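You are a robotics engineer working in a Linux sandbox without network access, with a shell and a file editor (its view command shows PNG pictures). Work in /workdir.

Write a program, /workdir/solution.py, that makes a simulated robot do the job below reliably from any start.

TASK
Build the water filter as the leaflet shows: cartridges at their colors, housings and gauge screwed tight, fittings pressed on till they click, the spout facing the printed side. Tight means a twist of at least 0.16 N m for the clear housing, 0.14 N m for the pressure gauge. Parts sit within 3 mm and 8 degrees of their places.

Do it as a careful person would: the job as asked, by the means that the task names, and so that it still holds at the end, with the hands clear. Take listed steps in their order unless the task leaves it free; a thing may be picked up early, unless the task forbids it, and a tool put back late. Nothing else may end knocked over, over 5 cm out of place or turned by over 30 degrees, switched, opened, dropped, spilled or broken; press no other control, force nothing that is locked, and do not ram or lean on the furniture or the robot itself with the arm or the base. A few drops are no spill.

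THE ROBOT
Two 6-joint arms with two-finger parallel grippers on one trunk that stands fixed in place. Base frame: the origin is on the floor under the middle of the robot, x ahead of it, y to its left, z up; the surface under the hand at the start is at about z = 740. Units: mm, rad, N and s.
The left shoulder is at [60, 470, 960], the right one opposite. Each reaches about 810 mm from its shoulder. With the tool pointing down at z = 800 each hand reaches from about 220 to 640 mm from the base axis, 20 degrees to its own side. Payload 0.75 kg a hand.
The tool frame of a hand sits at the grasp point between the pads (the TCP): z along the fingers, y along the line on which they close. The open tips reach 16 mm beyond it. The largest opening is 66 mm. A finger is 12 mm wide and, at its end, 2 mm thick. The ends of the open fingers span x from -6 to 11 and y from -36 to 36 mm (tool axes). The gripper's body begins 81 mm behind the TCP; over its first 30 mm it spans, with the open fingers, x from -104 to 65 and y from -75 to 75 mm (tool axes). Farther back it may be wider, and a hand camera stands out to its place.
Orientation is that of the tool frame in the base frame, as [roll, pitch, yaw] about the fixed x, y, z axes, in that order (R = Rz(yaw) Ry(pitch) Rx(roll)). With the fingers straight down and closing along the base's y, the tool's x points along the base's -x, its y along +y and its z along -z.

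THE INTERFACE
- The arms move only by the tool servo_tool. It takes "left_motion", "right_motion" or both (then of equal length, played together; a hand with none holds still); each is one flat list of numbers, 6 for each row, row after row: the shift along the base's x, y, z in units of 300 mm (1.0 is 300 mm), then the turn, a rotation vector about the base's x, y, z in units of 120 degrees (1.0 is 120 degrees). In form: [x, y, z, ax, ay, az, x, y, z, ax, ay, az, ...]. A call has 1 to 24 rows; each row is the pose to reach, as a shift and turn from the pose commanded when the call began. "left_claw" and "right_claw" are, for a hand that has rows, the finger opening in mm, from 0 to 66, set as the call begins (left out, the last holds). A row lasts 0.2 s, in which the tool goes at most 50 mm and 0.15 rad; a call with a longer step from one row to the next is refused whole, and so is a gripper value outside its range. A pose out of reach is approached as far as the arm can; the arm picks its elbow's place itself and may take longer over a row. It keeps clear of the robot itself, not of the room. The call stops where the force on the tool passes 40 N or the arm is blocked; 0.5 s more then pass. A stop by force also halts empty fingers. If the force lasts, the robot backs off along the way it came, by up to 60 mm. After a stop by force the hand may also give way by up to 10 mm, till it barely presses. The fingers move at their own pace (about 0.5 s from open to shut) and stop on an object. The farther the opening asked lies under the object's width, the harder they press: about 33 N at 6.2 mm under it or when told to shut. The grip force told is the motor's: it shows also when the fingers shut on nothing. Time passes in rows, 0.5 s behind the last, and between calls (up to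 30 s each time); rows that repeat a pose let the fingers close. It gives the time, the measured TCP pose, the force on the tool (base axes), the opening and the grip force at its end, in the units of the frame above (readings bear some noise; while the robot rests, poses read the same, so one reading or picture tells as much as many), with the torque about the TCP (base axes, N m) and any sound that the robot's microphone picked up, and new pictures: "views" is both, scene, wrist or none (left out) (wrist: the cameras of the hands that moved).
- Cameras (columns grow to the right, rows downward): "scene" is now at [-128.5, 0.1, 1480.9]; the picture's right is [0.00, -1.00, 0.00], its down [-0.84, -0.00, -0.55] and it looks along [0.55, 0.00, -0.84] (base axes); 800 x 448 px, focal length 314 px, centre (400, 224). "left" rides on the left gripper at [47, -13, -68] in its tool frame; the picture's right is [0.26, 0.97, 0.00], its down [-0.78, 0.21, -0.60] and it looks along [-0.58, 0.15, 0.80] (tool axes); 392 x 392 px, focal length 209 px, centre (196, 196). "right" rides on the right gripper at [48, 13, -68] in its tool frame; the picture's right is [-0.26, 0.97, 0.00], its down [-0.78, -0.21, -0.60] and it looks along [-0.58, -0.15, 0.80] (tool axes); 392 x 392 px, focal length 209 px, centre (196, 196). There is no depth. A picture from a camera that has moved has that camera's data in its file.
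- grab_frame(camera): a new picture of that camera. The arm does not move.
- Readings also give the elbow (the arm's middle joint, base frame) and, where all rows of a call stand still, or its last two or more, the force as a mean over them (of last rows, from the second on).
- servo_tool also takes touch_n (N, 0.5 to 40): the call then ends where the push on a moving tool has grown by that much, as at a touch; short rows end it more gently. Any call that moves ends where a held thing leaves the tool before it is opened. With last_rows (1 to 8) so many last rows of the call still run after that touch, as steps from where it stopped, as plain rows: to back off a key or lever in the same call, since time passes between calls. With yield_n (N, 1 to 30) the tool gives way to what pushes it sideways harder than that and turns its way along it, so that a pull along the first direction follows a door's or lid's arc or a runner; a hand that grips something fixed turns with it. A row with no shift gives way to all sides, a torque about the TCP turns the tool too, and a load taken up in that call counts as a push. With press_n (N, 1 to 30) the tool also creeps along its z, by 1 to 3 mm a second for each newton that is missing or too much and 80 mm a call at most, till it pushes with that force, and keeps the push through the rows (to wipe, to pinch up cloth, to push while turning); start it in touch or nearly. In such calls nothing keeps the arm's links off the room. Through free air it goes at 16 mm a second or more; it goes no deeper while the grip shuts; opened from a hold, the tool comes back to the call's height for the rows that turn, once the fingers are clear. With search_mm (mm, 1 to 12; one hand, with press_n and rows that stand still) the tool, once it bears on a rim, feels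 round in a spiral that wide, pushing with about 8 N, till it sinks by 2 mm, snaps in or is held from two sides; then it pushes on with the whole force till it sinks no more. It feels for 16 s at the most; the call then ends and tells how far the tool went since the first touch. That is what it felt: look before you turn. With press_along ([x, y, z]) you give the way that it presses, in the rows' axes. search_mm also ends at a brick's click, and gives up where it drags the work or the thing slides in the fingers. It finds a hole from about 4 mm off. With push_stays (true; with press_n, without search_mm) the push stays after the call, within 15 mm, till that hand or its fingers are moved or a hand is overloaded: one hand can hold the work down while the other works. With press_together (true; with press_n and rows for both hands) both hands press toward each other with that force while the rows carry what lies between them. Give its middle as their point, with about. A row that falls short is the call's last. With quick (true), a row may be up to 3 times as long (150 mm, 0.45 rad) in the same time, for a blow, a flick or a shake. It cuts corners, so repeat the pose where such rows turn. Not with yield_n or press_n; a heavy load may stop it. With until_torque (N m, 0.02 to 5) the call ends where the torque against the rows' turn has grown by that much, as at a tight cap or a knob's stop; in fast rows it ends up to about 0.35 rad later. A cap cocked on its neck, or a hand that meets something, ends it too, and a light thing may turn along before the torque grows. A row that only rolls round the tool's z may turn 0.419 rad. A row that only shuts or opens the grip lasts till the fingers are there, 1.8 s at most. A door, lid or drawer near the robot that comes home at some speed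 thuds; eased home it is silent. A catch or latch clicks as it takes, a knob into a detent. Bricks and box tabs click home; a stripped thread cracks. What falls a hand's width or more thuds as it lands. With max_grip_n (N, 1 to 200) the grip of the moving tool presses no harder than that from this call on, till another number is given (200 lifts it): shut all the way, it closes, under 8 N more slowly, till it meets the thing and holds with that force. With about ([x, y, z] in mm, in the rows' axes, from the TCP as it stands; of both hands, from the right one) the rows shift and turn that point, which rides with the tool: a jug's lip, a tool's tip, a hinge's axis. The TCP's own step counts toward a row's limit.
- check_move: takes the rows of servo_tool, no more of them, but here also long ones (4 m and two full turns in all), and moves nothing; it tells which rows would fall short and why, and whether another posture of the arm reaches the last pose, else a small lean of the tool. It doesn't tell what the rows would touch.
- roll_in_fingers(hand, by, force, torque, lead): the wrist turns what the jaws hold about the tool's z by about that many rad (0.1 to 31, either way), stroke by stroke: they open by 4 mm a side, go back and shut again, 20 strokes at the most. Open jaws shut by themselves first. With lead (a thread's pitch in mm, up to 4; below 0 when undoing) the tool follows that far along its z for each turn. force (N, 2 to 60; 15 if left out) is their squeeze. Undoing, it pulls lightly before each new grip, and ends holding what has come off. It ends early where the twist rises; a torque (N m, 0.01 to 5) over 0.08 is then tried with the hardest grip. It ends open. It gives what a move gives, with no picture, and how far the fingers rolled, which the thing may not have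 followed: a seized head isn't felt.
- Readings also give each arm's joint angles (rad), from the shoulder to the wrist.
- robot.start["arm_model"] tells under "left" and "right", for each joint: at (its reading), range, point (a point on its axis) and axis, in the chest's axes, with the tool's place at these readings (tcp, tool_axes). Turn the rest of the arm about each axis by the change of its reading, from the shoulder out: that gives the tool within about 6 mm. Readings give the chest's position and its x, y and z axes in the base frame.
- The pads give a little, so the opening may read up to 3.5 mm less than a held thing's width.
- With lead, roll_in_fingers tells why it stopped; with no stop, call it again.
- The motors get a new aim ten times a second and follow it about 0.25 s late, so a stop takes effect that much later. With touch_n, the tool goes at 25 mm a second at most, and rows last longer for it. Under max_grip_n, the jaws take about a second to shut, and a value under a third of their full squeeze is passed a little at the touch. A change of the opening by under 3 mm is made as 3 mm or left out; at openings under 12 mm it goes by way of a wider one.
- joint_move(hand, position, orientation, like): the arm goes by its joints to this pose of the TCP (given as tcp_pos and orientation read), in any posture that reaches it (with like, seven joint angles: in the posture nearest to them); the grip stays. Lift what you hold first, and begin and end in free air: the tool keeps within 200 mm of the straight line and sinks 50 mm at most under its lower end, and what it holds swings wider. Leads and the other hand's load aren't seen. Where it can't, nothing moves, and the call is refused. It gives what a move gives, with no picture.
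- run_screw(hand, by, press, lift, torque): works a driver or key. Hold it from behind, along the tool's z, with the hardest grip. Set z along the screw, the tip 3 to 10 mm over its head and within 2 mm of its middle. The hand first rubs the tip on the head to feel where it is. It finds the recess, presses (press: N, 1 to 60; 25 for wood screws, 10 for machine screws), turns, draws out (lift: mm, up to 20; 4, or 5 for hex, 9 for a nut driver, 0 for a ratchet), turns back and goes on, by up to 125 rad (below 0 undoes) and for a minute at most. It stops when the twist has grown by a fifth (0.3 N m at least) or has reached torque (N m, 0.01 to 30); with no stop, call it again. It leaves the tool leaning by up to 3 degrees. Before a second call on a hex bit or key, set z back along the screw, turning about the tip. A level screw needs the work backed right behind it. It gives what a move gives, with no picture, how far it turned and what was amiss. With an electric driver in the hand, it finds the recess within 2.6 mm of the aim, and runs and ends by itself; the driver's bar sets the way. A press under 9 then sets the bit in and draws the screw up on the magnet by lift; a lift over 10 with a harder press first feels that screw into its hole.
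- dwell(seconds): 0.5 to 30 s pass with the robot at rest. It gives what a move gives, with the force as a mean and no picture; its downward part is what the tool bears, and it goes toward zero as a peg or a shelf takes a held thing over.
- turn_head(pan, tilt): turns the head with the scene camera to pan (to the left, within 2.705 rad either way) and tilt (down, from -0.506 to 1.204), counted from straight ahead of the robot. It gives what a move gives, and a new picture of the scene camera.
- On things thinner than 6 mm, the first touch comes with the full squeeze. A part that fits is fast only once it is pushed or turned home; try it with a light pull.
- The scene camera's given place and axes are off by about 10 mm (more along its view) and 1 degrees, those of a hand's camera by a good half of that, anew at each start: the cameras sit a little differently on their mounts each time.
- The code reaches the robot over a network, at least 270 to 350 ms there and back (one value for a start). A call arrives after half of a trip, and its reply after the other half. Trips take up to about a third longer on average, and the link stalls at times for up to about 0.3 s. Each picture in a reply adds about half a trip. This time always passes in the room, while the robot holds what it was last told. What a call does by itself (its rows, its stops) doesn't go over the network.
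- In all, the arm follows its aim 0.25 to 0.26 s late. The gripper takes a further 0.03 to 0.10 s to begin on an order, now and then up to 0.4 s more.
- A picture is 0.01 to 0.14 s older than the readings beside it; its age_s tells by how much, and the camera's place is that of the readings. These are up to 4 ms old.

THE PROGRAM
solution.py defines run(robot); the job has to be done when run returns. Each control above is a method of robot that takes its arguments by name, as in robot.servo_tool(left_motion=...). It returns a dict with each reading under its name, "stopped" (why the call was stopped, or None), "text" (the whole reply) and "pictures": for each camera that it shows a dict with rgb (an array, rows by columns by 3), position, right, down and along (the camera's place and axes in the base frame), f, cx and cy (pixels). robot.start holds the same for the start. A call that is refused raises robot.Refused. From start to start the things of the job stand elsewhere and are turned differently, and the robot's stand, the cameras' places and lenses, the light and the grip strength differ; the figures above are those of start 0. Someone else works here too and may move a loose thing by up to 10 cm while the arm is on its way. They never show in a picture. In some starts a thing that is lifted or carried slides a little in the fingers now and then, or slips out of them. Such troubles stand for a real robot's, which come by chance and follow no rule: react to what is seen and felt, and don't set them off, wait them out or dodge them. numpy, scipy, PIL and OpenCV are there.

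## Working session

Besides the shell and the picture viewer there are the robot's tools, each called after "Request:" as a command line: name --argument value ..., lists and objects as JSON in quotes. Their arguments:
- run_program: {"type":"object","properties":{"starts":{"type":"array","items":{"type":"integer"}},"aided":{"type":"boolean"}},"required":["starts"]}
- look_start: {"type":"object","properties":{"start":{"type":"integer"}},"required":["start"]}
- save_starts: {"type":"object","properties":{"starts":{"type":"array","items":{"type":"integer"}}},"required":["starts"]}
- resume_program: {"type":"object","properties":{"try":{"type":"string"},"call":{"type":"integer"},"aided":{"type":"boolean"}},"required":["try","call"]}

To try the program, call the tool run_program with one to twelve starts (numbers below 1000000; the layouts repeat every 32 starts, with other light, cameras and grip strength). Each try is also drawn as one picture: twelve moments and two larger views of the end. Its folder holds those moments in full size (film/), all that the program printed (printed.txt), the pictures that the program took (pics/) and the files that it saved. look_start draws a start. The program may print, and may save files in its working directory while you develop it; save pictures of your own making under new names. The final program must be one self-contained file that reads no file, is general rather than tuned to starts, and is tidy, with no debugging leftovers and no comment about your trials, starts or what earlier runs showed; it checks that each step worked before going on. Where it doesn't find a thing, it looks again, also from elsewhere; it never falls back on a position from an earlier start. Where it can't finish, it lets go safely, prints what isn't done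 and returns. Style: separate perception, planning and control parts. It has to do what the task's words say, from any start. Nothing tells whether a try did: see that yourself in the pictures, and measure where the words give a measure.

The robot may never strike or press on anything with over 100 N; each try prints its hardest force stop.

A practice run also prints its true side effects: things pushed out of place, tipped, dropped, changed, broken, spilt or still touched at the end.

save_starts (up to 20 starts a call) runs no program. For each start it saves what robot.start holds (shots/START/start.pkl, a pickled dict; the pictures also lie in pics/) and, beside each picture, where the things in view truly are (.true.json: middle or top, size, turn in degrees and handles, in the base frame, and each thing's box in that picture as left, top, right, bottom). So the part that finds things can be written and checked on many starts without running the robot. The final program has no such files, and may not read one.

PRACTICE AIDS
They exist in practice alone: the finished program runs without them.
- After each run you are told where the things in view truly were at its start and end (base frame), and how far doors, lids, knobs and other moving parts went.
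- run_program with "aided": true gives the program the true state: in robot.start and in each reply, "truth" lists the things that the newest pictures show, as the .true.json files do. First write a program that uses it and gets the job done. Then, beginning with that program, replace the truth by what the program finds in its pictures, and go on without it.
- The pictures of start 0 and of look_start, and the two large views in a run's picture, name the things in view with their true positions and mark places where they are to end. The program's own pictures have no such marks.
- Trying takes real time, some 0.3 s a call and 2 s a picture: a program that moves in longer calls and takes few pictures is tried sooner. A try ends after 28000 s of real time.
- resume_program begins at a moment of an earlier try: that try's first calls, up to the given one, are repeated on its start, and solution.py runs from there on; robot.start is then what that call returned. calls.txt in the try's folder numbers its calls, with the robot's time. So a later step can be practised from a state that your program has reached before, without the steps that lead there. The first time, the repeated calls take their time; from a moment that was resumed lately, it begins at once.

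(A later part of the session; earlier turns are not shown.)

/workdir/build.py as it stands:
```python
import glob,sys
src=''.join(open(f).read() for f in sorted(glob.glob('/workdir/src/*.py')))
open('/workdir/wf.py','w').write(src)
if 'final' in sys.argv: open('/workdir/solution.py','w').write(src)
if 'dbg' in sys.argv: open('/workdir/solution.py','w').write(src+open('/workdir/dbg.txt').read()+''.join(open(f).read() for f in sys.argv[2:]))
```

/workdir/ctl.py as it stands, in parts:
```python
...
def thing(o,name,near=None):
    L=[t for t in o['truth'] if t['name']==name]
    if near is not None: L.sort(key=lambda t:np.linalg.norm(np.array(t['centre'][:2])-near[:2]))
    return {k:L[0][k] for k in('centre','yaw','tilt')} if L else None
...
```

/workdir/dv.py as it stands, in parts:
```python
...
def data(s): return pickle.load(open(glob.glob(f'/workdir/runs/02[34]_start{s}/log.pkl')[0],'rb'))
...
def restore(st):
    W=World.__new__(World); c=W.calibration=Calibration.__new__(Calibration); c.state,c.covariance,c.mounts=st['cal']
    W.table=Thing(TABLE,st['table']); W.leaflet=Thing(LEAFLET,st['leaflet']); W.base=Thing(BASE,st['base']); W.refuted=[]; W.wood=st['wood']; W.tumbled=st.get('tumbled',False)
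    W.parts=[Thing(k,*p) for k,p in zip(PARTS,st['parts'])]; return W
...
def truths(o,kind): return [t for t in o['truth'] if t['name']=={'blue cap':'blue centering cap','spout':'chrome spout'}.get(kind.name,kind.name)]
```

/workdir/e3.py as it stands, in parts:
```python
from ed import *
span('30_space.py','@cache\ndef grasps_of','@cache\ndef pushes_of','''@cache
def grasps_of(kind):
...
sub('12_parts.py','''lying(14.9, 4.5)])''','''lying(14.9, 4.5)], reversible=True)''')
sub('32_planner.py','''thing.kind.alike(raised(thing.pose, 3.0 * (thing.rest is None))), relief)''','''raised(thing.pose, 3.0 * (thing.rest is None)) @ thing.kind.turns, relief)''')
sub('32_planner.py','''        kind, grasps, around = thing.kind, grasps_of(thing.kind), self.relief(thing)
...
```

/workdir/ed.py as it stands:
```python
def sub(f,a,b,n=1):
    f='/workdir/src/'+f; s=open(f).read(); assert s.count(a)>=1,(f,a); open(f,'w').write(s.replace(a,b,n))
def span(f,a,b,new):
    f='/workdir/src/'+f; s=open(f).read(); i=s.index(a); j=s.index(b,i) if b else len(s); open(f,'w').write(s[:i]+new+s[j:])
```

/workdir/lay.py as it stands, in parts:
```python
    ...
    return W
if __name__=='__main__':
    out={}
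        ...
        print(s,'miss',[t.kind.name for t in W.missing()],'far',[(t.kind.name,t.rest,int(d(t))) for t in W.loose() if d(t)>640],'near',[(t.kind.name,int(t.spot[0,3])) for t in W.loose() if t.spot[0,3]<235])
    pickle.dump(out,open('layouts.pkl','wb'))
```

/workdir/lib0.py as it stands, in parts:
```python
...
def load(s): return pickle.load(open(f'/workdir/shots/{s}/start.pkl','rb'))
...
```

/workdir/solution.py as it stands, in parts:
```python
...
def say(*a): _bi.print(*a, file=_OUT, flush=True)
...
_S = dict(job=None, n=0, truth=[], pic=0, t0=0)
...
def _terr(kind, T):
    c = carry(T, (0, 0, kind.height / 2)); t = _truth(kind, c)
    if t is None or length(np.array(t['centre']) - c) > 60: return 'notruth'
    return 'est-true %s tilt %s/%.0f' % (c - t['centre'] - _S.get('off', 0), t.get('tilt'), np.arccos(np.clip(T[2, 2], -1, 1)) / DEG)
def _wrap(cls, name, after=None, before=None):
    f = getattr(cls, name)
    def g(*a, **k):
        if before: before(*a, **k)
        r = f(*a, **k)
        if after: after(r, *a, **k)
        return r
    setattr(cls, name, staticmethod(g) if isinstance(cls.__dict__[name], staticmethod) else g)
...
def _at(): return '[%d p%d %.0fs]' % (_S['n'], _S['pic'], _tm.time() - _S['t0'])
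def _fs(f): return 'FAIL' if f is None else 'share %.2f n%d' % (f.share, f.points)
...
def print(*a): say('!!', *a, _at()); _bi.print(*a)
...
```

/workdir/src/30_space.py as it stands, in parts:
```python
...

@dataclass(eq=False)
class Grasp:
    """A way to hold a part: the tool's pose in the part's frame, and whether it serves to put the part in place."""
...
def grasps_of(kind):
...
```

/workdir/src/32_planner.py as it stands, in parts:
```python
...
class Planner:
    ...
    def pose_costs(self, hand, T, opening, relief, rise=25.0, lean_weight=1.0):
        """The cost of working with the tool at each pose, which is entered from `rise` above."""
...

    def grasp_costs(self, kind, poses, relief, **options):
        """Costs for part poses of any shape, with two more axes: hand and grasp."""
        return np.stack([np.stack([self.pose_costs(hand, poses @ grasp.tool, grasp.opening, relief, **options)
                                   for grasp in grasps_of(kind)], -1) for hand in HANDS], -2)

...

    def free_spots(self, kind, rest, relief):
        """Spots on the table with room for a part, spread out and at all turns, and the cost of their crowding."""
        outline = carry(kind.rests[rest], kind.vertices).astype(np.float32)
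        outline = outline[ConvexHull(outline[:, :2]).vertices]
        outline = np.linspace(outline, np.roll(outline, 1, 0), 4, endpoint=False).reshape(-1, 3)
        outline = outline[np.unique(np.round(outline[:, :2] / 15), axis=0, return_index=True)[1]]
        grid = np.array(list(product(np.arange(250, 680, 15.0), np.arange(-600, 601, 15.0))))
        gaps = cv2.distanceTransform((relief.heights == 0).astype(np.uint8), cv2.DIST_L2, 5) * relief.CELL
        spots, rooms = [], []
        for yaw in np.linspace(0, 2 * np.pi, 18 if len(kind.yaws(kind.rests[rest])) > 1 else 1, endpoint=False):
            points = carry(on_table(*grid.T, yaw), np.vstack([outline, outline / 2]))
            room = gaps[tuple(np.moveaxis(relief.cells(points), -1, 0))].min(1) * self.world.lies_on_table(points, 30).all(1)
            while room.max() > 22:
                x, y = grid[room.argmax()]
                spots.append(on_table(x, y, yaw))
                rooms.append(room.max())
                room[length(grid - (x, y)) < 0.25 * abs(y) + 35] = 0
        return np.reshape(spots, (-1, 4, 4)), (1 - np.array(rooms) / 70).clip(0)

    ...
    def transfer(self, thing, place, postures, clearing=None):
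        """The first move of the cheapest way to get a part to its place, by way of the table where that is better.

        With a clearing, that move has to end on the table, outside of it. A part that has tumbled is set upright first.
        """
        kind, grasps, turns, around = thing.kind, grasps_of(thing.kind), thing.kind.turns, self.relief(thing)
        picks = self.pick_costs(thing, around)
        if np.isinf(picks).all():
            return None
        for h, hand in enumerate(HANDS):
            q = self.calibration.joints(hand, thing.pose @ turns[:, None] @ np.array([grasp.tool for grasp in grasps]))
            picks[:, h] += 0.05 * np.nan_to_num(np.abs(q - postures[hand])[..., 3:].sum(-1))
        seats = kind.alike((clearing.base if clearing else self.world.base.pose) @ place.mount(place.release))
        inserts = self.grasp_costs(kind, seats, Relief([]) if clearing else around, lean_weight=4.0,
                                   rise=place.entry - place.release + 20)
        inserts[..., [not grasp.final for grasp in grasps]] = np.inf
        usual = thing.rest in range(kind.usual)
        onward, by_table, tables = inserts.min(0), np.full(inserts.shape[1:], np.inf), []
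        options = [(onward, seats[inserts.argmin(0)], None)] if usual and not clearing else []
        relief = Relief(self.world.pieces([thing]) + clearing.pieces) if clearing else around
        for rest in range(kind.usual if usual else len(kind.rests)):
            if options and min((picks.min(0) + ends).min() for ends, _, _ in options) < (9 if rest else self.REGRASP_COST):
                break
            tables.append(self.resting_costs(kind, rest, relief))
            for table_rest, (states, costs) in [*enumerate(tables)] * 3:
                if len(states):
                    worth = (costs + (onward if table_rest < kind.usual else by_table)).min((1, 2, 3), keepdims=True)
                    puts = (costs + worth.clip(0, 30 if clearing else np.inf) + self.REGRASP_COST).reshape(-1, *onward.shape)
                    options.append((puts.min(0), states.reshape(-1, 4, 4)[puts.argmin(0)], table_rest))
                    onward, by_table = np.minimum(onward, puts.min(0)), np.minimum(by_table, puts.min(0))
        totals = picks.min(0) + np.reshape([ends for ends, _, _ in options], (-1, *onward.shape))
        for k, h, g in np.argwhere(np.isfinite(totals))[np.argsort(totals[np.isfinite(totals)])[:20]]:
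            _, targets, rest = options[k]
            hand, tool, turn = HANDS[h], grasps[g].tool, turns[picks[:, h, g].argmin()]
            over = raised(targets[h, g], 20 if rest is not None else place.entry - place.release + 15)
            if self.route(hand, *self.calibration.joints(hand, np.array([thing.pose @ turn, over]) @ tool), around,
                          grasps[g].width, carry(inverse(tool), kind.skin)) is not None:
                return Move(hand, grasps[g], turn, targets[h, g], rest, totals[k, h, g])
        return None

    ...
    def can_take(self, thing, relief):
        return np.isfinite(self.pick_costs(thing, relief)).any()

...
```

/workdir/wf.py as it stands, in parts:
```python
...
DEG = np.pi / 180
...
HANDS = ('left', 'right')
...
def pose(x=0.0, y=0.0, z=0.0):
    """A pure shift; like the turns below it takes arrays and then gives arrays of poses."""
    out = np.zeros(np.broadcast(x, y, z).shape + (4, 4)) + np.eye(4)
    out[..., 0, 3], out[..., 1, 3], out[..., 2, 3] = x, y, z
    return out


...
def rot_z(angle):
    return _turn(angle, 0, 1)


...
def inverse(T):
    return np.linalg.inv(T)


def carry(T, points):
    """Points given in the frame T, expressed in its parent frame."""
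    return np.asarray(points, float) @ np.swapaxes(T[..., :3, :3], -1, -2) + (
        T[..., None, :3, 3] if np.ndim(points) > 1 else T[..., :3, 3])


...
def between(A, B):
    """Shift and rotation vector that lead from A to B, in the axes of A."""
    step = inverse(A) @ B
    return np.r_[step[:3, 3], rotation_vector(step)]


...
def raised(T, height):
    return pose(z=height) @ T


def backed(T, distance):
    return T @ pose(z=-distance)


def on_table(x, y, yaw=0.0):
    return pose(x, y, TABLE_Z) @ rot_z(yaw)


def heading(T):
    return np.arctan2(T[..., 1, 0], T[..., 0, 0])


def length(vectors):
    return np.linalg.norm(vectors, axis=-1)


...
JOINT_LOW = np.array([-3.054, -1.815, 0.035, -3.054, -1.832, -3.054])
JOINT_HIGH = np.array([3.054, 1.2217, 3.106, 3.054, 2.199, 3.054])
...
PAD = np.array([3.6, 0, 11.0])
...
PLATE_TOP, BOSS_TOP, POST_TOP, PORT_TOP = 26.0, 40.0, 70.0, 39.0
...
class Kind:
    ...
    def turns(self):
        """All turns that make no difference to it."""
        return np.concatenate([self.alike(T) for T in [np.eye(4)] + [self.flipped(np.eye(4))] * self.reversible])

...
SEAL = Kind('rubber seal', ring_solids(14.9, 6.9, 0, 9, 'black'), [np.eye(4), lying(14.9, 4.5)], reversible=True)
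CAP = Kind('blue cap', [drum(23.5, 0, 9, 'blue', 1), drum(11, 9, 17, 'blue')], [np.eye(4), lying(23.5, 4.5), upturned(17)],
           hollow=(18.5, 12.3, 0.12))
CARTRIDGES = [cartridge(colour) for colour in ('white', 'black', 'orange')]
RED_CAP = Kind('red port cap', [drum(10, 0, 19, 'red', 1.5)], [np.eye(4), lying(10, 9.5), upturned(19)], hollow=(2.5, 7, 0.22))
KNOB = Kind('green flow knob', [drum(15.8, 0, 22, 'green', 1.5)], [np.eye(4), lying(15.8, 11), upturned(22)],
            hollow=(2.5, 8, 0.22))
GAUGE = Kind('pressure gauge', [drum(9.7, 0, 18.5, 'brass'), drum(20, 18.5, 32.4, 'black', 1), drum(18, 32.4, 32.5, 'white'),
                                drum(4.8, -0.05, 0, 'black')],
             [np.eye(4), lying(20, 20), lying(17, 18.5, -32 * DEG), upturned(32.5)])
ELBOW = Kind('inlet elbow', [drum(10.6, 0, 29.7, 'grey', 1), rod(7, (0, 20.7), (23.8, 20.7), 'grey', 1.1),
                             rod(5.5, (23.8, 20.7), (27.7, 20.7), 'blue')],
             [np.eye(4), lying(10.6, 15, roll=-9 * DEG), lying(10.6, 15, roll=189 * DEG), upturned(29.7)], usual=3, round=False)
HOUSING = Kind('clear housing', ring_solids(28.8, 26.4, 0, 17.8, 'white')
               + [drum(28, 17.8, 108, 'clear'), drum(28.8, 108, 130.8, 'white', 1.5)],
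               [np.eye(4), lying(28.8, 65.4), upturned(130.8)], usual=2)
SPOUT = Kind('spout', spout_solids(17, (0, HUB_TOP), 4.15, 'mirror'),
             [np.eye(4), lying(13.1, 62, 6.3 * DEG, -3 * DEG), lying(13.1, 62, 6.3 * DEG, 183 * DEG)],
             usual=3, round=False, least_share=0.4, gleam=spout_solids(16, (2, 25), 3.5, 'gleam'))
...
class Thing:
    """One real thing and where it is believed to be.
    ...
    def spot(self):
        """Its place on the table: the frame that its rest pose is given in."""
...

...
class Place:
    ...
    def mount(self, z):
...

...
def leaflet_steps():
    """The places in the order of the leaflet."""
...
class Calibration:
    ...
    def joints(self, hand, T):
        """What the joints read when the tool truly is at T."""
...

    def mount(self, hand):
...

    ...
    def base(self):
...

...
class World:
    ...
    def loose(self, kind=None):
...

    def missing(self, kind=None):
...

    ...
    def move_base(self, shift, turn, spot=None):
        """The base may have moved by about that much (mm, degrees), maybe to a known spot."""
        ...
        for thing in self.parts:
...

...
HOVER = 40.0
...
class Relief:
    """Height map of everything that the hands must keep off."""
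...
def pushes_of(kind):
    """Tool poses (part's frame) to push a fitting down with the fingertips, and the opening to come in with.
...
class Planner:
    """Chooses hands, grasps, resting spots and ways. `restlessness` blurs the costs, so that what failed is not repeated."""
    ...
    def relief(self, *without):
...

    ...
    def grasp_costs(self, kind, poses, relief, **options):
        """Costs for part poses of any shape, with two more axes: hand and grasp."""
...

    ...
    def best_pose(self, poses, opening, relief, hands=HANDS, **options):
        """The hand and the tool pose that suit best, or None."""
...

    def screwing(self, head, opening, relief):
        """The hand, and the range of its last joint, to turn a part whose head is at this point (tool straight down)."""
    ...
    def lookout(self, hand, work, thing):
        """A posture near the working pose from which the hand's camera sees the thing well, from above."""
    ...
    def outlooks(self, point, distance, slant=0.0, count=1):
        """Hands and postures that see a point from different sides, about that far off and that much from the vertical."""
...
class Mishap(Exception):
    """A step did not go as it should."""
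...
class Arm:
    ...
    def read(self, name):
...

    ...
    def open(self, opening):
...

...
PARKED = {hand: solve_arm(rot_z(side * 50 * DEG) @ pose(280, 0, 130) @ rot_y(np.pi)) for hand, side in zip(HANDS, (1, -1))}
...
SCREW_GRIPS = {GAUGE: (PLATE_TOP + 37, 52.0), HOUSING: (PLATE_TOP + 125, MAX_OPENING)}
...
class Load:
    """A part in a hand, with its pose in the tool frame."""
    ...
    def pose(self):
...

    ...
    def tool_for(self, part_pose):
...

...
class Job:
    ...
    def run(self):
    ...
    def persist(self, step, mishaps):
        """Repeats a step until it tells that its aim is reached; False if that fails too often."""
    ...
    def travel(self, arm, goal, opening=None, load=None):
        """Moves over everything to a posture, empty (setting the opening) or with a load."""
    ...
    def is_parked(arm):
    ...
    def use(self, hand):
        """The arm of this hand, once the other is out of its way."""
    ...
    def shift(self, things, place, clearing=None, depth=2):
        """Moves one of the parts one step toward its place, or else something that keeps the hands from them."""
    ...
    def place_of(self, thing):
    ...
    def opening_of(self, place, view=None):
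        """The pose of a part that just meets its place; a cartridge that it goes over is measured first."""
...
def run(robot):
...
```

```bash
cd /workdir; cat > sim.py <<'EOF'
from dv import *
import json
from types import SimpleNamespace as NS
LAY=pickle.load(open('layouts.pkl','rb'))
def fill(W,s):
    if s==13: [t for t in W.parts if t.kind is SPOUT][0].pose=None
    T=[t for f in glob.glob(f'runs/03*_start{s}/p00*.pkl') for t in pickle.load(open(f,'rb'))[0].get('truth',[])]
    if s==13: T=[t for l in data(13)[2:] for t in l['o']['truth']]
    for th in W.missing():
        for t in truths({'truth':T},th.kind):
            if all(o.pose is None or length(o.spot[:2,3]-t['centre'][:2])>25 for o in W.parts):
                th.rest=int(th.kind.usual>1); th.pose=on_table(*t['centre'][:2],t['yaw']*DEG)@th.kind.rests[th.rest]; th.doubt=3; break
class Sim(Job):
    def __init__(s,W):
        s.world=W; s.planner=Planner(W); s.places=leaflet_steps(); s.link=NS(clicked=False); s.log=[]; s.n=0
        s.arms={h:NS(hand=h,q=PARKED[h],width=66) for h in HANDS}
        for a in s.arms.values(): a.follow=lambda way,claw=None,a=a: setattr(a,'q',way[-1])
    def posture(s,h,T):
        q=s.world.calibration.joints(h,T)
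        if not ((q>JOINT_LOW)&(q<JOINT_HIGH)).all(): raise Mishap('reach')
        return q
    def survey(s): return True
    def take_stock(s): s.recover()
    def recover(s):
        for a in s.arms.values():
            try: s.park(a)
            except Mishap: s.log.append('NOPARK'); a.q=PARKED[a.hand]
    def park(s,a):
        if not s.is_parked(a): s.travel(a,PARKED[a.hand])
    def scout(s,t,m):
        q=s.planner.lookout(m.hand,t.pose@m.turn@m.grasp.tool,t)
        if q is None: s.log.append('nolook:'+t.kind.name)
        else: s.travel(s.use(m.hand),q,66)
    def pick(s,t,m):
        a=s.use(m.hand); T=t.pose@m.turn@m.grasp.tool
        s.travel(a,s.posture(m.hand,raised(backed(T,HOVER),4)),m.grasp.opening); a.q=s.posture(m.hand,T); a.width=m.grasp.width; s.n+=1
        s.log.append('%s:%s%.0f>%s'%(t.kind.name.split()[-1][:4],m.hand[0],m.cost,m.rest)); return Load(a,t,m.grasp,inverse(m.grasp.tool))
    def put_down(s,l,T,rest):
        a=l.arm; s.travel(a,s.posture(a.hand,raised(l.tool_for(T),20)),load=l); l.thing.pose,l.thing.rest=T,rest
        sp=l.thing.spot; l.thing.pose=on_table(*sp[:2,3],heading(sp))@l.thing.kind.rests[rest]; a.q=s.posture(a.hand,backed(l.tool_for(T),HOVER)); a.width=l.grasp.opening
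    def insert(s,l,p,turn):
        a=l.arm; s.travel(a,s.posture(a.hand,raised(l.tool_for(s.opening_of(p)@turn),15)),load=l)
        p.part,l.thing.mount=l.thing,p.seat; s.world.move_base(0,0); a.width=l.grasp.opening
        a.q=s.posture(a.hand,backed(l.tool_for(s.world.base.pose@p.mount(p.release)@turn),HOVER))
    def get_rid_of(s,l): pass
    def drag(s,way,h,g): s.world.move_base(0,0,way[-1]); s.log.append('drag')
    def verify(s,p):
        p.seen=True
        if len(s.planner.outlooks(carry(p.part.pose,p.kind.middle),200,35*DEG,2))<2: s.log.append('NOVIEW')
    def press_with_fingertips(s,p):
        tools,op=pushes_of(p.kind); p.fixed=True
        if s.planner.best_pose(p.part.pose@tools,op,s.planner.relief(p.part),lean_weight=3.0) is None: s.log.append('NOPUSH')
    def screw(s,p):
        h,op=SCREW_GRIPS[p.kind]; f=s.planner.screwing(carry(s.world.base.pose,(*p.xy,h)),op,s.planner.relief(p.part))
        if f is None: raise Mishap('no screw')
        p.fixed=True; p.part.mount=p.seat; s.world.move_base(0,0); s.log.append('s%d'%((f[2]-f[1])/DEG))
def world(n):
    W=restore(pickle.loads(pickle.dumps(LAY[n]))); fill(W,n); return W
if __name__=='__main__':
    for n in map(int,sys.argv[1:]):
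        t0=time.time(); W=world(n); print('==',n,[t.kind.name for t in W.missing()]); j=Sim(W); j.run(); print('  ',j.n,' '.join(j.log),'%.0fs'%(time.time()-t0),flush=True)
EOF
export OMP_NUM_THREADS=1 OPENBLAS_NUM_THREADS=1; (python3 sim.py $(seq 0 2 31) > simA.txt 2>&1 &); sleep 3; timeout 570 python3 sim.py $(seq 1 2 31) > simB.txt 2>&1; cat simA.txt simB.txt
```

```text
== 0 []
The filter is built.
   25 drag elbo:l8>2 elbo:l5>0 elbo:l0>None cap:l1>None knob:r1>None gaug:r3>0 gaug:l0>None s300 seal:l1>None seal:l1>None seal:l1>None cart:l0>None cart:l0>None cart:l1>None cap:l1>None cap:l1>None cap:l1>None hous:r5>0 hous:l0>None s300 hous:r8>1 hous:l5>0 hous:l0>None s300 hous:r9>1 hous:l5>0 hous:l0>None s300 spou:r10>None 93s
== 2 []
The filter is built.
   25 gaug:r3>0 drag elbo:l9>2 elbo:l7>0 elbo:r1>None cap:r1>None knob:r1>None gaug:r0>None s300 seal:l1>None seal:l1>None seal:l1>None cart:l1>None cart:l0>None cart:l0>None cap:l2>None cap:l1>None cap:l1>None hous:r5>0 hous:r0>None s300 hous:r5>0 hous:r0>None s300 hous:r9>0 hous:l1>None s300 spou:r15>1 spou:l10>1 spou:l7>None 63s
== 4 []
The filter is built.
   26 cart:l3>0 drag elbo:l8>2 elbo:l5>0 elbo:l0>None cap:r3>0 cap:l1>None knob:r3>0 knob:l0>None gaug:l1>None s300 seal:l1>None seal:l1>None seal:l1>None cart:l0>None cart:l0>None cart:l0>None cap:l1>None cap:l1>None cap:l1>None hous:r5>0 hous:l0>None s300 hous:r5>0 hous:l0>None s300 hous:r8>1 hous:l5>0 hous:l0>None s300 spou:r9>None 86s
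== 6 []
The filter is built.
   26 drag elbo:r7>2 elbo:r5>0 elbo:r0>None cap:r1>None knob:r0>None gaug:r0>None s300 seal:l1>None seal:l1>None seal:l1>None cart:l0>None cart:l0>None cart:l1>None cap:l1>None cap:l1>None cap:l1>None hous:r5>0 hous:r0>None s300 hous:r6>0 hous:r0>None s300 hous:r8>1 hous:r5>0 hous:l0>None s300 spou:r18>1 spou:r16>1 spou:l11>1 spou:l8>None 73s
== 8 []
The filter is built.
   23 drag elbo:r7>2 elbo:r5>0 elbo:r0>None cap:r1>None knob:l1>None gaug:r0>None s300 seal:l1>None seal:l1>None seal:l1>None cart:l0>None cart:l0>None cart:l0>None cap:l1>None cap:l1>None cap:l1>None hous:r0>None s300 hous:r6>0 hous:r1>None s300 hous:r8>0 hous:l1>None s300 spou:r15>1 spou:l10>1 spou:l7>None 55s
== 10 []
The filter is built.
   23 drag elbo:r6>0 elbo:r0>None cap:r3>None knob:r3>None gaug:r0>None s300 seal:l1>None seal:l1>None seal:l1>None cart:l1>None cart:l0>None cart:l0>None cap:l1>None cap:l1>None hous:r3>0 cap:r5>None hous:r0>None s300 hous:r7>0 hous:l1>None s300 hous:r7>0 hous:l1>None s300 spou:r16>1 spou:l12>1 spou:l7>None 57s
== 12 []
The filter is built.
   25 cart:l3>0 cap:l5>0 drag elbo:r6>0 elbo:l0>None cap:r3>0 cap:l1>None knob:r3>None gaug:r3>0 gaug:l0>None s300 seal:l1>None seal:l1>None seal:l3>None cart:l0>None cart:l0>None cart:l0>None cap:l1>None cap:l1>None cap:l1>None hous:r5>0 hous:l0>None s300 hous:r5>0 hous:l0>None s300 hous:r6>0 hous:l0>None s300 spou:r7>None 67s
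== 14 []
The filter is built.
   23 drag elbo:r9>2 elbo:r5>0 elbo:r1>None cap:r1>None knob:r0>None gaug:r0>None s300 seal:l1>None seal:l1>None cart:l4>0 seal:l2>None cart:l0>None cart:l0>None cart:l1>None cap:l1>None cap:l1>None cap:l2>None hous:r5>0 hous:l1>None s300 hous:r5>0 hous:r0>None s300 hous:r6>0 hous:r0>None s300 spou:r7>None 56s
== 1 []
The filter is built.
   25 knob:l3>0 elbo:r7>0 seal:r3>0 drag elbo:r0>None cap:r1>None knob:l0>None gaug:r0>None s300 seal:r1>None seal:l1>None seal:l1>None cart:l1>None cart:l0>None cart:l0>None cap:l2>None cap:l1>None cap:l6>0 cap:l1>None hous:r5>0 hous:r0>None s300 hous:r6>0 hous:r0>None s300 hous:r7>0 hous:r1>None s300 spou:r13>1 spou:l9>None 57s
== 3 []
The filter is built.
   23 cap:l3>0 elbo:r6>0 drag elbo:r0>None cap:r1>None knob:r1>None gaug:r0>None s300 seal:l1>None seal:l1>None seal:l1>None cart:l0>None cart:l0>None cart:l0>None cap:l1>None cap:l1>None cap:l1>None hous:r5>0 hous:r0>None s300 hous:r6>0 hous:r1>None s300 hous:r9>0 hous:l1>None s300 spou:r13>1 spou:l8>None 59s
== 5 []
The filter is built.
   23 drag elbo:l8>2 elbo:l5>0 elbo:l1>None cap:l1>None knob:l0>None gaug:l1>None s300 seal:l1>None seal:l1>None seal:l1>None cart:l0>None cart:l0>None cart:l1>None cap:l1>None cap:l1>None cap:l1>None hous:r5>0 hous:l0>None s300 hous:r5>0 hous:l0>None s300 hous:r7>0 hous:l0>None s300 spou:r10>1 spou:l7>None 61s
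== 7 []
The filter is built.
   21 hous:r7>0 drag elbo:r6>0 elbo:r0>None cap:r1>None knob:r0>None gaug:r0>None s300 seal:l1>None seal:l1>None seal:r3>None cart:l0>None cart:l1>None cart:l3>None cap:l1>None cap:r1>None cap:l6>None hous:l0>None s300 hous:r6>0 hous:r0>None s300 hous:r5>0 hous:r0>None s300 spou:r7>None 47s
== 9 []
The filter is built.
   28 cap:l3>0 drag hous:r8>0 elbo:r11>2 elbo:r5>0 elbo:r0>None cap:r4>0 cap:l1>None knob:r5>0 knob:l1>None gaug:r1>None s300 seal:l1>None seal:l1>None seal:l1>None cart:l0>None cart:l1>None cart:l0>None cap:l1>None cap:l3>None cap:l5>None hous:r1>None s300 hous:r8>0 hous:l1>None s300 hous:r8>1 hous:l5>0 hous:l0>None s300 spou:r13>1 spou:l11>1 spou:l7>None 76s
== 11 []
The filter is built.
   26 cart:l3>0 cap:l3>0 drag elbo:r8>2 elbo:l5>0 elbo:l0>None cap:r4>0 cap:l1>None knob:l0>None gaug:r3>0 gaug:l0>None s300 seal:l1>None seal:l1>None seal:l1>None cart:l0>None cart:l0>None cart:l0>None cap:l1>None cap:l1>None cap:l1>None hous:r5>0 hous:l0>None s300 hous:r5>0 hous:l0>None s300 hous:r8>0 hous:l0>None s300 spou:r7>None 78s
== 13 ['spout']
Mishap: no spout is in sight
Mishap: no spout is in sight
Mishap: no spout is in sight
Mishap: no spout is in sight
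Mishap: no spout is in sight
Mishap: no spout is in sight
Mishap: no spout is in sight
Mishap: no spout is in sight
Mishap: no spout is in sight
Mishap: no spout is in sight
Not done, or not surely: spout
   24 cap:l3>0 seal:l3>0 seal:l3>0 drag elbo:r6>0 elbo:l0>None cap:r2>None knob:r0>None gaug:r4>0 gaug:l0>None s300 seal:l1>None seal:l1>None seal:l1>None cart:l0>None cart:l0>None cart:l1>None cap:l1>None cap:l1>None cap:l1>None hous:r4>0 hous:l1>None s300 hous:r6>0 hous:l1>None s300 hous:r8>0 hous:l0>None s300 62s
== 15 []
The filter is built.
   23 drag elbo:r10>2 elbo:r7>0 elbo:r2>None cap:r2>None knob:r0>None gaug:r0>None s300 seal:l1>None seal:l1>None seal:l5>0 seal:l1>None cart:l0>None cart:l0>None cart:l1>None cap:l1>None cap:l1>None cap:r1>None hous:r6>0 hous:l0>None s300 hous:r6>0 hous:r1>None s300 hous:r6>0 hous:r0>None s300 spou:r8>None 57s
== 17 []
The filter is built.
   25 drag elbo:l8>2 elbo:l5>0 elbo:l0>None cap:l3>None knob:r3>0 knob:l0>None gaug:l1>None s300 seal:l1>None seal:l1>None seal:l1>None cart:l0>None cart:l1>None cart:l0>None cap:l1>None cap:l1>None cap:l1>None hous:r6>0 hous:l0>None s300 hous:r7>0 hous:l0>None s300 hous:r9>1 hous:l5>0 hous:l0>None s300 spou:r10>1 spou:l7>None 72s
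```

```bash
cd /workdir; python3 - <<'EOF'
s=open('dbg.txt').read()
s=s.replace("""_wrap(World, 'caught', lambda r, w, v, p: say('    caught', _fs(r), between(w.base.pose @ p.seat, r.pose) / np.repeat((1, DEG), 3)))""",
"""_wrap(World, 'askew', lambda r, w, v, t, *a: say('    askew p%d' % _S['pic'], t.kind.name, _fs(r), '' if r.pose is None else '%s %s' % (carry(r.pose, t.kind.middle), _terr(t.kind, r.pose))))
_wrap(World, 'identify', lambda r, w, v, t, *a: say('    identify', t.kind.name, r, t.rest, _at()))
_wrap(Job, 'take_stock', lambda r, j: j.world.missing() and say('  STOCK missing', [t.kind.name for t in j.world.missing()], _at()))""")
s=s.replace("""_wrap(View, 'fit', lambda r, *a, **k: _S.update(fit=r))""","""_fo = fit_outline
def fit_outline(*a, **k): _S['fit'] = _fo(*a, **k); return _S['fit']""")
open('dbg.txt','w').write(s)
EOF
sleep 420; tail -n +25 simA.txt | cut -c1-700; tail -n +38 simB.txt | cut -c1-700; pgrep -f sim.py
```

```text
== 16 []
The filter is built.
   25 seal:l3>0 drag elbo:r8>2 elbo:r5>0 elbo:l0>None cap:l3>None knob:l0>None gaug:r3>0 gaug:l0>None s300 seal:l1>None seal:l1>None seal:l1>None cart:l0>None cart:l0>None cart:l0>None cap:l1>None cap:l1>None cap:l1>None hous:r5>0 hous:l0>None s300 hous:r5>0 hous:l0>None s300 hous:r8>1 hous:l5>0 hous:l0>None s300 spou:r8>None 90s
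== 18 []
Mishap: no hand can take the inlet elbow
Mishap: no hand can take the inlet elbow
Mishap: no hand can take the inlet elbow
Mishap: no hand can take the inlet elbow
Mishap: no hand can take the inlet elbow
Mishap: no hand can take the inlet elbow
Mishap: no hand can take the inlet elbow
Mishap: no hand can take the inlet elbow
Mishap: no hand can take the inlet elbow
Mishap: no hand can take the inlet elbow
Mishap: no hand can take the inlet elbow
Mishap: no hand can take the inlet elbow
Mishap: no hand can take the inlet elbow
Mishap: no hand can take the inlet elbow
Mishap: no hand can take the inlet elbow
Not done, or not surely: inlet elbow, red port cap, green flow knob, pressure gauge, rubber seal of stage 1, rubber seal of stage 2, rubber seal of stage 3, white cartridge of stage 1, black cartridge of stage 2, orange cartridge of stage 3, blue cap of stage 1, blue cap of stage 2, blue cap of stage 3, clear housing of stage 1, clear housing of stage 2, clear housing of stage 3, spout
   0  45s
== 20 []
The filter is built.
   26 cart:l3>0 cart:l3>0 drag elbo:l7>2 elbo:l5>0 elbo:l0>None cap:r3>0 cap:l1>None knob:l1>None gaug:r3>0 gaug:l0>None s300 seal:l1>None seal:l1>None seal:l2>None cart:l0>None cart:l0>None cart:l0>None cap:l1>None cap:l1>None cap:l1>None hous:r3>0 hous:l0>None s300 hous:r5>0 hous:l0>None s300 hous:r5>0 hous:l0>None s300 spou:r8>None 85s
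== 22 []
The filter is built.
   26 cart:l3>0 cart:l3>0 drag elbo:r7>2 elbo:r5>0 elbo:l0>None cap:r3>0 cap:l1>None knob:l1>None gaug:r3>0 gaug:l0>None s300 seal:l1>None seal:l1>None seal:l1>None cart:l0>None cart:l0>None cart:l0>None cap:l1>None cap:l1>None cap:l1>None hous:r5>0 hous:l0>None s300 hous:r5>0 hous:l0>None s300 hous:r5>0 hous:l0>None s300 spou:r8>None 82s
== 24 []
The filter is built.
   24 drag elbo:r6>0 elbo:r0>None cap:r1>None knob:r1>None gaug:r0>None s300 seal:l1>None seal:l1>None seal:l1>None cart:l1>None cart:l0>None cart:l0>None cap:l1>None cap:l1>None cap:r3>None hous:r5>0 hous:r0>None s300 hous:r5>0 hous:l0>None s300 hous:r9>0 hous:r4>0 hous:l0>None s300 spou:r18>1 spou:l13>1 spou:l8>None 65s
== 26 []
The filter is built.
   24 cap:r3>0 elbo:r8>2 seal:r3>0 drag elbo:r5>0 elbo:r0>None cap:r1>None knob:r0>None gaug:r0>None s300 seal:r1>None seal:l1>None seal:l1>None cart:l1>None cart:l0>None cart:l0>None cap:r1>None cap:l1>None cap:l1>None hous:r0>None s300 hous:r5>0 hous:r0>None s300 hous:r7>0 hous:r1>None s300 spou:r11>1 spou:l8>None 66s
5825
```

```bash
cd /workdir; tail -n +37 simB.txt | cut -c1-500; export OMP_NUM_THREADS=1; timeout 560 python3 sim.py 19 21 23 25 27 29 31 > simB2.txt 2>&1; uniq -c simB2.txt | cut -c1-600;  tail -n 6 simA.txt | cut -c1-600
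```

```text
   25 drag elbo:l8>2 elbo:l5>0 elbo:l0>None cap:l3>None knob:r3>0 knob:l0>None gaug:l1>None s300 seal:l1>None seal:l1>None seal:l1>None cart:l0>None cart:l1>None cart:l0>None cap:l1>None cap:l1>None cap:l1>None hous:r6>0 hous:l0>None s300 hous:r7>0 hous:l0>None s300 hous:r9>1 hous:l5>0 hous:l0>None s300 spou:r10>1 spou:l7>None 72s
      1 == 19 []
     10 Mishap: no hand can take the inlet elbow
      1 Not done, or not surely: inlet elbow, red port cap, green flow knob, pressure gauge, rubber seal of stage 1, rubber seal of stage 2, rubber seal of stage 3, white cartridge of stage 1, black cartridge of stage 2, orange cartridge of stage 3, blue cap of stage 1, blue cap of stage 2, blue cap of stage 3, clear housing of stage 1, clear housing of stage 2, clear housing of stage 3, spout
      1    0 drag 20s
      1 == 21 []
      1 The filter is built.
      1    25 cap:l3>0 drag elbo:l6>0 elbo:l0>None cap:r3>0 cap:l1>None knob:l0>None gaug:r3>0 gaug:l0>None s300 seal:l1>None seal:l1>None seal:l1>None cart:l0>None cart:l0>None cart:l1>None cap:l1>None cap:l1>None cap:l1>None hous:r5>0 hous:l0>None s300 hous:r5>0 hous:l0>None s300 hous:r8>1 hous:l5>0 hous:l0>None s300 spou:r7>None 90s
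      1 == 23 []
      1 The filter is built.
      1    27 cap:l4>0 knob:l3>0 seal:r3>0 drag hous:r6>0 elbo:r8>2 elbo:r5>0 elbo:r0>None cap:r1>None knob:l0>None gaug:r1>None s300 seal:r1>None seal:l1>None seal:l4>None cart:l1>None cart:l0>None cart:l2>None cap:l2>None cap:l1>None cap:l1>None hous:r0>None s300 hous:r5>0 hous:r0>None s300 hous:r8>1 hous:l5>0 hous:l0>None s300 spou:r15>1 spou:l8>None 79s
      1 == 25 []
      1 The filter is built.
      1    26 cap:l3>0 drag elbo:r7>2 elbo:r5>0 elbo:r0>None cap:l1>None knob:r3>None gaug:r0>None s300 seal:l1>None seal:l1>None seal:l1>None cart:l0>None cart:l0>None cart:l0>None cap:l1>None cap:l1>None cap:l1>None hous:r5>0 hous:r0>None s300 hous:r7>0 hous:l1>None s300 hous:r8>1 hous:l5>0 hous:l0>None s300 spou:r14>1 spou:l10>1 spou:l7>None 98s
      1 == 27 []
      1 The filter is built.
      1    26 cap:l3>0 cap:l3>0 drag elbo:r7>0 elbo:l0>None cap:l2>None knob:l0>None gaug:r3>0 gaug:l0>None s300 seal:l1>None seal:l1>None seal:l1>None cart:l0>None cart:l2>None cart:l1>None cap:l1>None cap:l1>None cap:l1>None hous:r3>0 hous:l0>None s300 hous:r5>0 hous:l0>None s300 hous:r7>1 hous:l5>0 hous:l0>None s300 spou:r10>1 spou:l7>None 97s
      1 == 29 []
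      1 The filter is built.
      1    25 cap:r3>0 cap:r3>0 drag elbo:r6>0 elbo:r0>None cap:r1>None knob:r1>None gaug:r0>None s300 seal:l1>None seal:l1>None seal:l1>None cart:l1>None cart:l0>None cart:l0>None cap:r1>None cap:l1>None cap:l1>None hous:r5>0 hous:r0>None s300 hous:r6>0 hous:r1>None s300 hous:r7>1 hous:r5>0 hous:l0>None s300 spou:r28>0 spou:r7>None 78s
      1 == 31 []
      1 The filter is built.
      1    24 drag elbo:l7>2 elbo:l5>0 elbo:l0>None cap:r3>0 cap:l1>None knob:l1>None gaug:l0>None s300 seal:l1>None seal:l1>None seal:l1>None cart:l0>None cart:l0>None cart:l0>None cap:l1>None cap:l1>None cap:l1>None hous:r5>0 hous:l0>None s300 hous:r7>1 hous:l5>0 hous:l0>None s300 hous:r8>0 hous:l0>None s300 spou:r8>None 93s
== 28 []
The filter is built.
   23 drag elbo:r6>0 elbo:r0>None cap:r1>None knob:r3>None gaug:r0>None s300 seal:l1>None seal:l1>None seal:l1>None cart:l0>None cart:l0>None cart:l0>None cap:l1>None cap:l1>None cap:l1>None hous:r5>0 hous:r0>None s300 hous:r6>0 hous:r1>None s300 hous:r8>1 hous:l5>0 hous:l0>None s300 spou:r12>1 spou:l7>None 74s
== 30 []
The filter is built.
   26 cart:r4>0 cap:l3>0 cap:l3>0 elbo:l5>0 drag elbo:l0>None cap:l1>None knob:r0>None gaug:r0>None s300 seal:l1>None seal:l1>None cart:l3>0 cart:l3>0 seal:l2>None cart:l0>None cart:l0>None cart:r0>None cap:l1>None cap:l1>None cap:l3>None hous:r6>0 hous:l0>None s300 hous:r5>0 hous:r0>None s300 hous:r5>0 hous:r0>None s300 spou:r8>None 73s
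```

```bash
cd /workdir; cat > t53.py <<'EOF'
from sim import *
for n in (18,19):
    W=world(n); pl=Planner(W); t=[t for t in W.parts if t.kind is ELBOW][0]
    print(n,t.spot[:2,3],heading(t.spot)/DEG,t.rest,'base',W.base.pose[:2,3],heading(W.base.pose)/DEG,[(o.kind.name,o.spot[:2,3].round()) for o in W.loose() if o is not t and length(o.spot[:2,3]-t.spot[:2,3])<160])
    for d in range(-90,91,10):
        T=t.spot@rot_z(d*DEG)@ELBOW.rests[t.rest]
        print(d,[int(np.isfinite(pl.grasp_costs(ELBOW,T[None],R)).sum()) for R in (pl.relief(t),Relief(W.leaflet.pieces+W.base.pieces),Relief([]))],end='; ')
    print()
EOF
python3 t53.py; ls shots/18/pics shots/19/pics 2>/dev/null | head; python3 - <<'EOF'
import cv2,glob,numpy as np,pickle
ims=[]
for s in (18,19):
    o,st=pickle.load(open(f'/workdir/runs/037_start{s}/p001.pkl','rb')); ims.append(cv2.resize(np.array(o['pictures']['scene']['rgb'])[60:448,120:680,::-1],None,fx=1.6,fy=1.6,interpolation=cv2.INTER_CUBIC))
cv2.imwrite('/workdir/v/a.png',np.vstack(ims))
EOF
```

```text
18 [ 213.88 -194.91] 54.0 2 base [407.35   0.34] -122.91683428317914 [('pressure gauge', array([ 319., -252.])), ('red port cap', array([ 244., -327.]))]
-90 [0, 0, 0]; -80 [0, 3, 3]; -70 [2, 5, 5]; -60 [3, 6, 6]; -50 [3, 6, 6]; -40 [4, 4, 5]; -30 [3, 3, 4]; -20 [0, 0, 1]; -10 [0, 0, 0]; 0 [0, 0, 0]; 10 [0, 2, 2]; 20 [1, 4, 4]; 30 [2, 5, 5]; 40 [4, 4, 5]; 50 [4, 4, 5]; 60 [2, 2, 3]; 70 [0, 0, 0]; 80 [0, 0, 0]; 90 [0, 0, 0]; 
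19 [ 698.27 -167.98] 58.175551877310944 2 base [446.16 122.09] -91.20916737426359 [('clear housing', array([ 561., -158.]))]
-90 [0, 0, 0]; -80 [0, 0, 0]; -70 [0, 0, 0]; -60 [0, 2, 2]; -50 [0, 2, 2]; -40 [0, 2, 2]; -30 [0, 1, 1]; -20 [0, 2, 2]; -10 [0, 1, 1]; 0 [0, 0, 0]; 10 [0, 0, 0]; 20 [0, 0, 0]; 30 [0, 2, 2]; 40 [0, 2, 2]; 50 [0, 2, 2]; 60 [0, 1, 1]; 70 [0, 2, 2]; 80 [0, 3, 3]; 90 [0, 0, 0]; 
shots/18/pics:
000_left.json
000_left.png
000_left.true.json
000_right.json
000_right.png
000_right.true.json
000_scene.json
000_scene.png
000_scene.true.json
```

View /workdir/v/a.png

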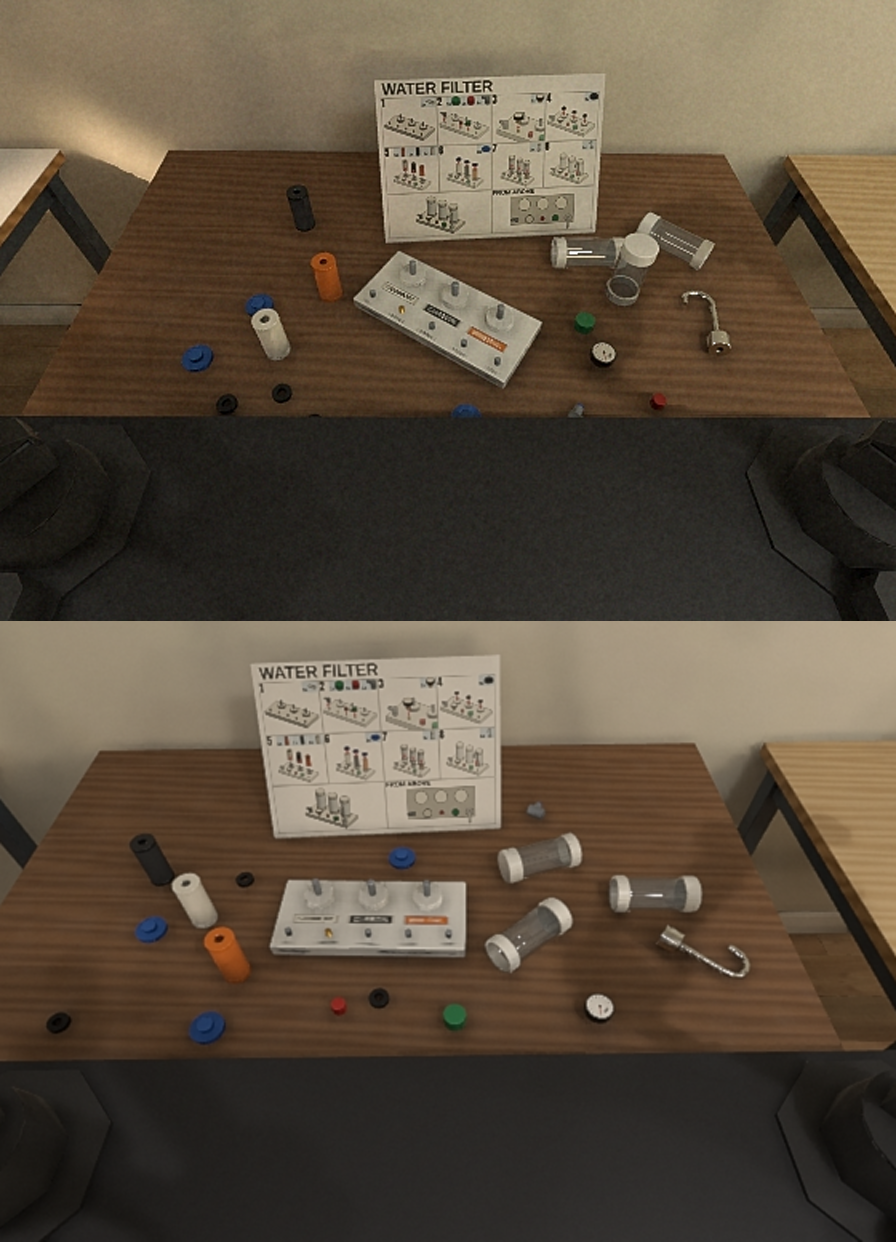

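```bash
cd /workdir; cat > e5.py <<'EOF'
from ed import *
sub('30_space.py','''@dataclass(eq=False)
class Grasp''','''def swivelled(T, angle):
    """Tool poses turned about the vertical through their pads."""
    pads = pose(*np.moveaxis(carry(T, PAD), -1, 0))
    return pads @ rot_z(angle) @ inverse(pads) @ T if angle else T


@dataclass(eq=False)
class Grasp''')
span('32_planner.py','    def grasp_costs','    def free_spots','''    def grasp_costs(self, kind, poses, relief, skew=0.0, **options):
        """Costs for part poses of any shape, with two more axes: hand and grasp."""
        return np.stack([np.stack([self.pose_costs(hand, swivelled(poses @ grasp.tool, skew), grasp.opening, relief, **options)
                                   for grasp in grasps_of(kind)], -1) for hand in HANDS], -2)

    def pick_costs(self, thing, relief):
        """The grasp costs of a loose part, and how much askew the fingers have to close on it if they can't do so squarely."""
        poses = raised(thing.pose, 3.0 * (thing.rest is None)) @ thing.kind.turns
        for skews in ([0.0], [-20 * DEG, 20 * DEG]):
            best = min(((self.grasp_costs(thing.kind, poses, relief, skew), skew) for skew in skews), key=lambda item: item[0].min())
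            if np.isfinite(best[0]).any():
                break
        return best

''')
sub('32_planner.py','picks = self.pick_costs(thing, around)','picks, skew = self.pick_costs(thing, around)')
sub('32_planner.py','np.isfinite(self.pick_costs(thing, relief)).any()','np.isfinite(self.pick_costs(thing, relief)[0]).any()')
sub('32_planner.py','if usual and not clearing else []','if usual and not (clearing or skew) else []')
sub('32_planner.py','''            hand, tool, turn = HANDS[h], grasps[g].tool, turns[picks[:, h, g].argmin()]
''','''            hand, tool = HANDS[h], grasps[g].tool
            turn = inverse(thing.pose) @ swivelled(thing.pose @ turns[picks[:, h, g].argmin()] @ tool, skew) @ inverse(tool)
''')
EOF
python3 e5.py; export OMP_NUM_THREADS=1; (python3 sim.py 18 > simA.txt 2>&1 &); sleep 2; python3 sim.py 19 | uniq -c; sleep 15; uniq -c simA.txt
```

```text
      1 == 19 []
      1 The filter is built.
      1    24 drag hous:r7>0 elbo:r14>2 elbo:r8>0 elbo:l2>None cap:l1>None hous:l3>0 knob:l0>None gaug:r3>0 gaug:l0>None s300 seal:l1>None seal:l1>None seal:l1>None cart:l0>None cart:l0>None cart:l0>None cap:l1>None cap:l1>None cap:l3>None hous:l0>None s300 hous:r5>0 hous:l0>None s300 hous:r5>0 hous:l0>None s300 spou:r9>None 74s
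      1 == 18 []
      1 The filter is built.
      1    22 drag elbo:r10>2 elbo:r5>0 elbo:l0>None cap:r1>None knob:r0>None gaug:r1>None s300 seal:l1>None seal:l1>None seal:l3>None cart:l0>None cart:l0>None cart:l0>None cap:l1>None cap:l1>None cap:l2>None hous:r5>0 hous:l1>None s300 hous:r6>0 hous:l0>None s300 hous:r6>0 hous:r0>None s300 spou:r8>None 73s
```

```bash
cd /workdir; cat > t54.py <<'EOF'
from sim import *
dice=np.random.default_rng(int(sys.argv[1]))
for K in (RED_CAP,KNOB,GAUGE,SEAL,CARTRIDGES[0],CAP,HOUSING,ELBOW,SPOUT):
  for rest in [*range(1,len(K.rests))]+[None]:
    W=world(int(sys.argv[1])); j=Sim(W); j.persist(j.position_base,5); j.log=[]; t0=time.time()
    t=[t for t in W.parts if t.kind is K][0]; t.doubt=3
    if rest is None:
        t.pose=W.base.pose@pose(-44+88*dice.integers(2),-20 if K.radius>19 else 10,PLATE_TOP)@rot_z(dice.uniform(0,6))@K.rests[0 if K in(SEAL,CAP,GAUGE) else 1]; t.rest=None
        if K.height>50: t.pose=W.base.pose@pose(0,-22,PLATE_TOP+8)@K.rests[1]
    else: t.pose=on_table(*t.spot[:2,3],dice.uniform(0,6))@K.rests[rest]; t.rest=rest
    p=j.place_of(t)
    if K in (CAP,HOUSING):
        for q in j.places:
            if q.kind in CARTRIDGES and q.xy==p.xy: q.part=Thing(q.kind,W.base.pose@q.seat)
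    try:
        for _ in range(6):
            j.recover(); j.shift([t],p)
            if p.part: break
    except Mishap as m: j.log.append(str(m))
    print(K.name,rest,' '.join(j.log),'%.0fs'%(time.time()-t0),flush=True)
EOF
export OMP_NUM_THREADS=1; (timeout 560 python3 t54.py 3 > simA.txt 2>&1 &); sleep 2; timeout 560 python3 t54.py 8; sleep 10; cat simA.txt
```

```text
red port cap 1 cap:r6>0 cap:r1>None 2s
red port cap 2 cap:r10>1 cap:r6>0 cap:r1>None 6s
red port cap None cap:r6>0 cap:r1>None 2s
green flow knob 1 knob:l9>1 knob:l5>0 knob:l0>None 6s
green flow knob 2 knob:r14>2 knob:r11>1 knob:r6>0 knob:r1>None 12s
green flow knob None knob:r9>0 knob:r1>None 2s
pressure gauge 1 gaug:r7>0 gaug:r0>None 2s
pressure gauge 2 gaug:r7>0 gaug:r0>None 2s
pressure gauge 3 gaug:r10>1 gaug:r5>0 gaug:r0>None 9s
pressure gauge None gaug:l3>0 gaug:l0>None 2s
rubber seal 1 seal:l6>0 seal:l1>None 1s
rubber seal None seal:l4>0 seal:l1>None 2s
white cartridge 1 cart:l5>0 cart:l0>None 2s
white cartridge None cart:r5>0 cart:r0>None 2s
blue cap 1 cap:l8>1 cap:l5>0 cap:l0>None 6s
blue cap 2 cap:l11>1 cap:l6>0 cap:l0>None 6s
blue cap None cap:r3>0 cap:r0>None 2s
clear housing 1 hous:r5>0 hous:r0>None 4s
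clear housing 2 hous:r10>1 hous:r5>0 hous:r0>None 11s
clear housing None hous:l5>0 hous:l0>None 4s
inlet elbow 1 elbo:r7>1 elbo:r5>0 elbo:r0>None 13s
inlet elbow 2 elbo:r7>2 elbo:r5>0 elbo:r0>None 13s
inlet elbow 3 elbo:r13>3 elbo:r10>1 elbo:r5>0 elbo:r0>None 28s
inlet elbow None elbo:r7>1 elbo:r5>0 elbo:r0>None 12s
spout 1 spou:r18>1 spou:l11>1 spou:l7>None 10s
spout 2 spou:r12>2 spou:r9>None 5s
spout None spou:l10>1 spou:l7>None 6s
red port cap 1 cap:r7>0 cap:r1>None 2s
red port cap 2 cap:r10>1 cap:r5>0 cap:r1>None 7s
red port cap None cap:l8>1 cap:l5>0 cap:l1>None 7s
green flow knob 1 knob:r7>0 knob:r1>None 2s
green flow knob 2 knob:r11>1 knob:r6>0 knob:r1>None 7s
green flow knob None knob:l5>0 knob:l0>None 2s
pressure gauge 1 gaug:r7>1 gaug:r5>0 gaug:r0>None 7s
pressure gauge 2 gaug:r4>0 gaug:r0>None 2s
pressure gauge 3 gaug:r10>1 gaug:r5>0 gaug:r0>None 9s
pressure gauge None gaug:r3>0 gaug:r0>None 2s
rubber seal 1 seal:l6>0 seal:l1>None 1s
rubber seal None seal:r4>0 seal:r1>None 2s
white cartridge 1 cart:l5>0 cart:r0>None 2s
```

```bash
cd /workdir; pgrep -fa 'python3 (t|sim)'; tail -n 14 simA.txt; python3 build.py; grep -n "def swivelled\|def pick_costs\|def outlooks\|def examine\|def identify" src/*.py
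```

```text
green flow knob None knob:l5>0 knob:l0>None 2s
pressure gauge 1 gaug:r7>1 gaug:r5>0 gaug:r0>None 7s
pressure gauge 2 gaug:r4>0 gaug:r0>None 2s
pressure gauge 3 gaug:r10>1 gaug:r5>0 gaug:r0>None 9s
pressure gauge None gaug:r3>0 gaug:r0>None 2s
rubber seal 1 seal:l6>0 seal:l1>None 1s
rubber seal None seal:r4>0 seal:r1>None 2s
white cartridge 1 cart:l5>0 cart:r0>None 2s
white cartridge None cart:r5>0 cart:r0>None 2s
blue cap 1 cap:l6>0 cap:l0>None 2s
blue cap 2 cap:l10>1 cap:l5>0 cap:l0>None 6s
blue cap None cap:r3>0 cap:r0>None 2s
clear housing 1 hous:r7>1 hous:r5>0 hous:r0>None 11s
clear housing 2 hous:r10>1 hous:r5>0 hous:r0>None 11s
src/24_world.py:256:    def identify(self, views, thing, point, seeds=()):
src/30_space.py:75:def swivelled(T, angle):
src/32_planner.py:58:    def pick_costs(self, thing, relief):
src/32_planner.py:246:    def outlooks(self, point, distance, slant=0.0, count=1):
src/50_job.py:196:    def examine(self, thing):
```

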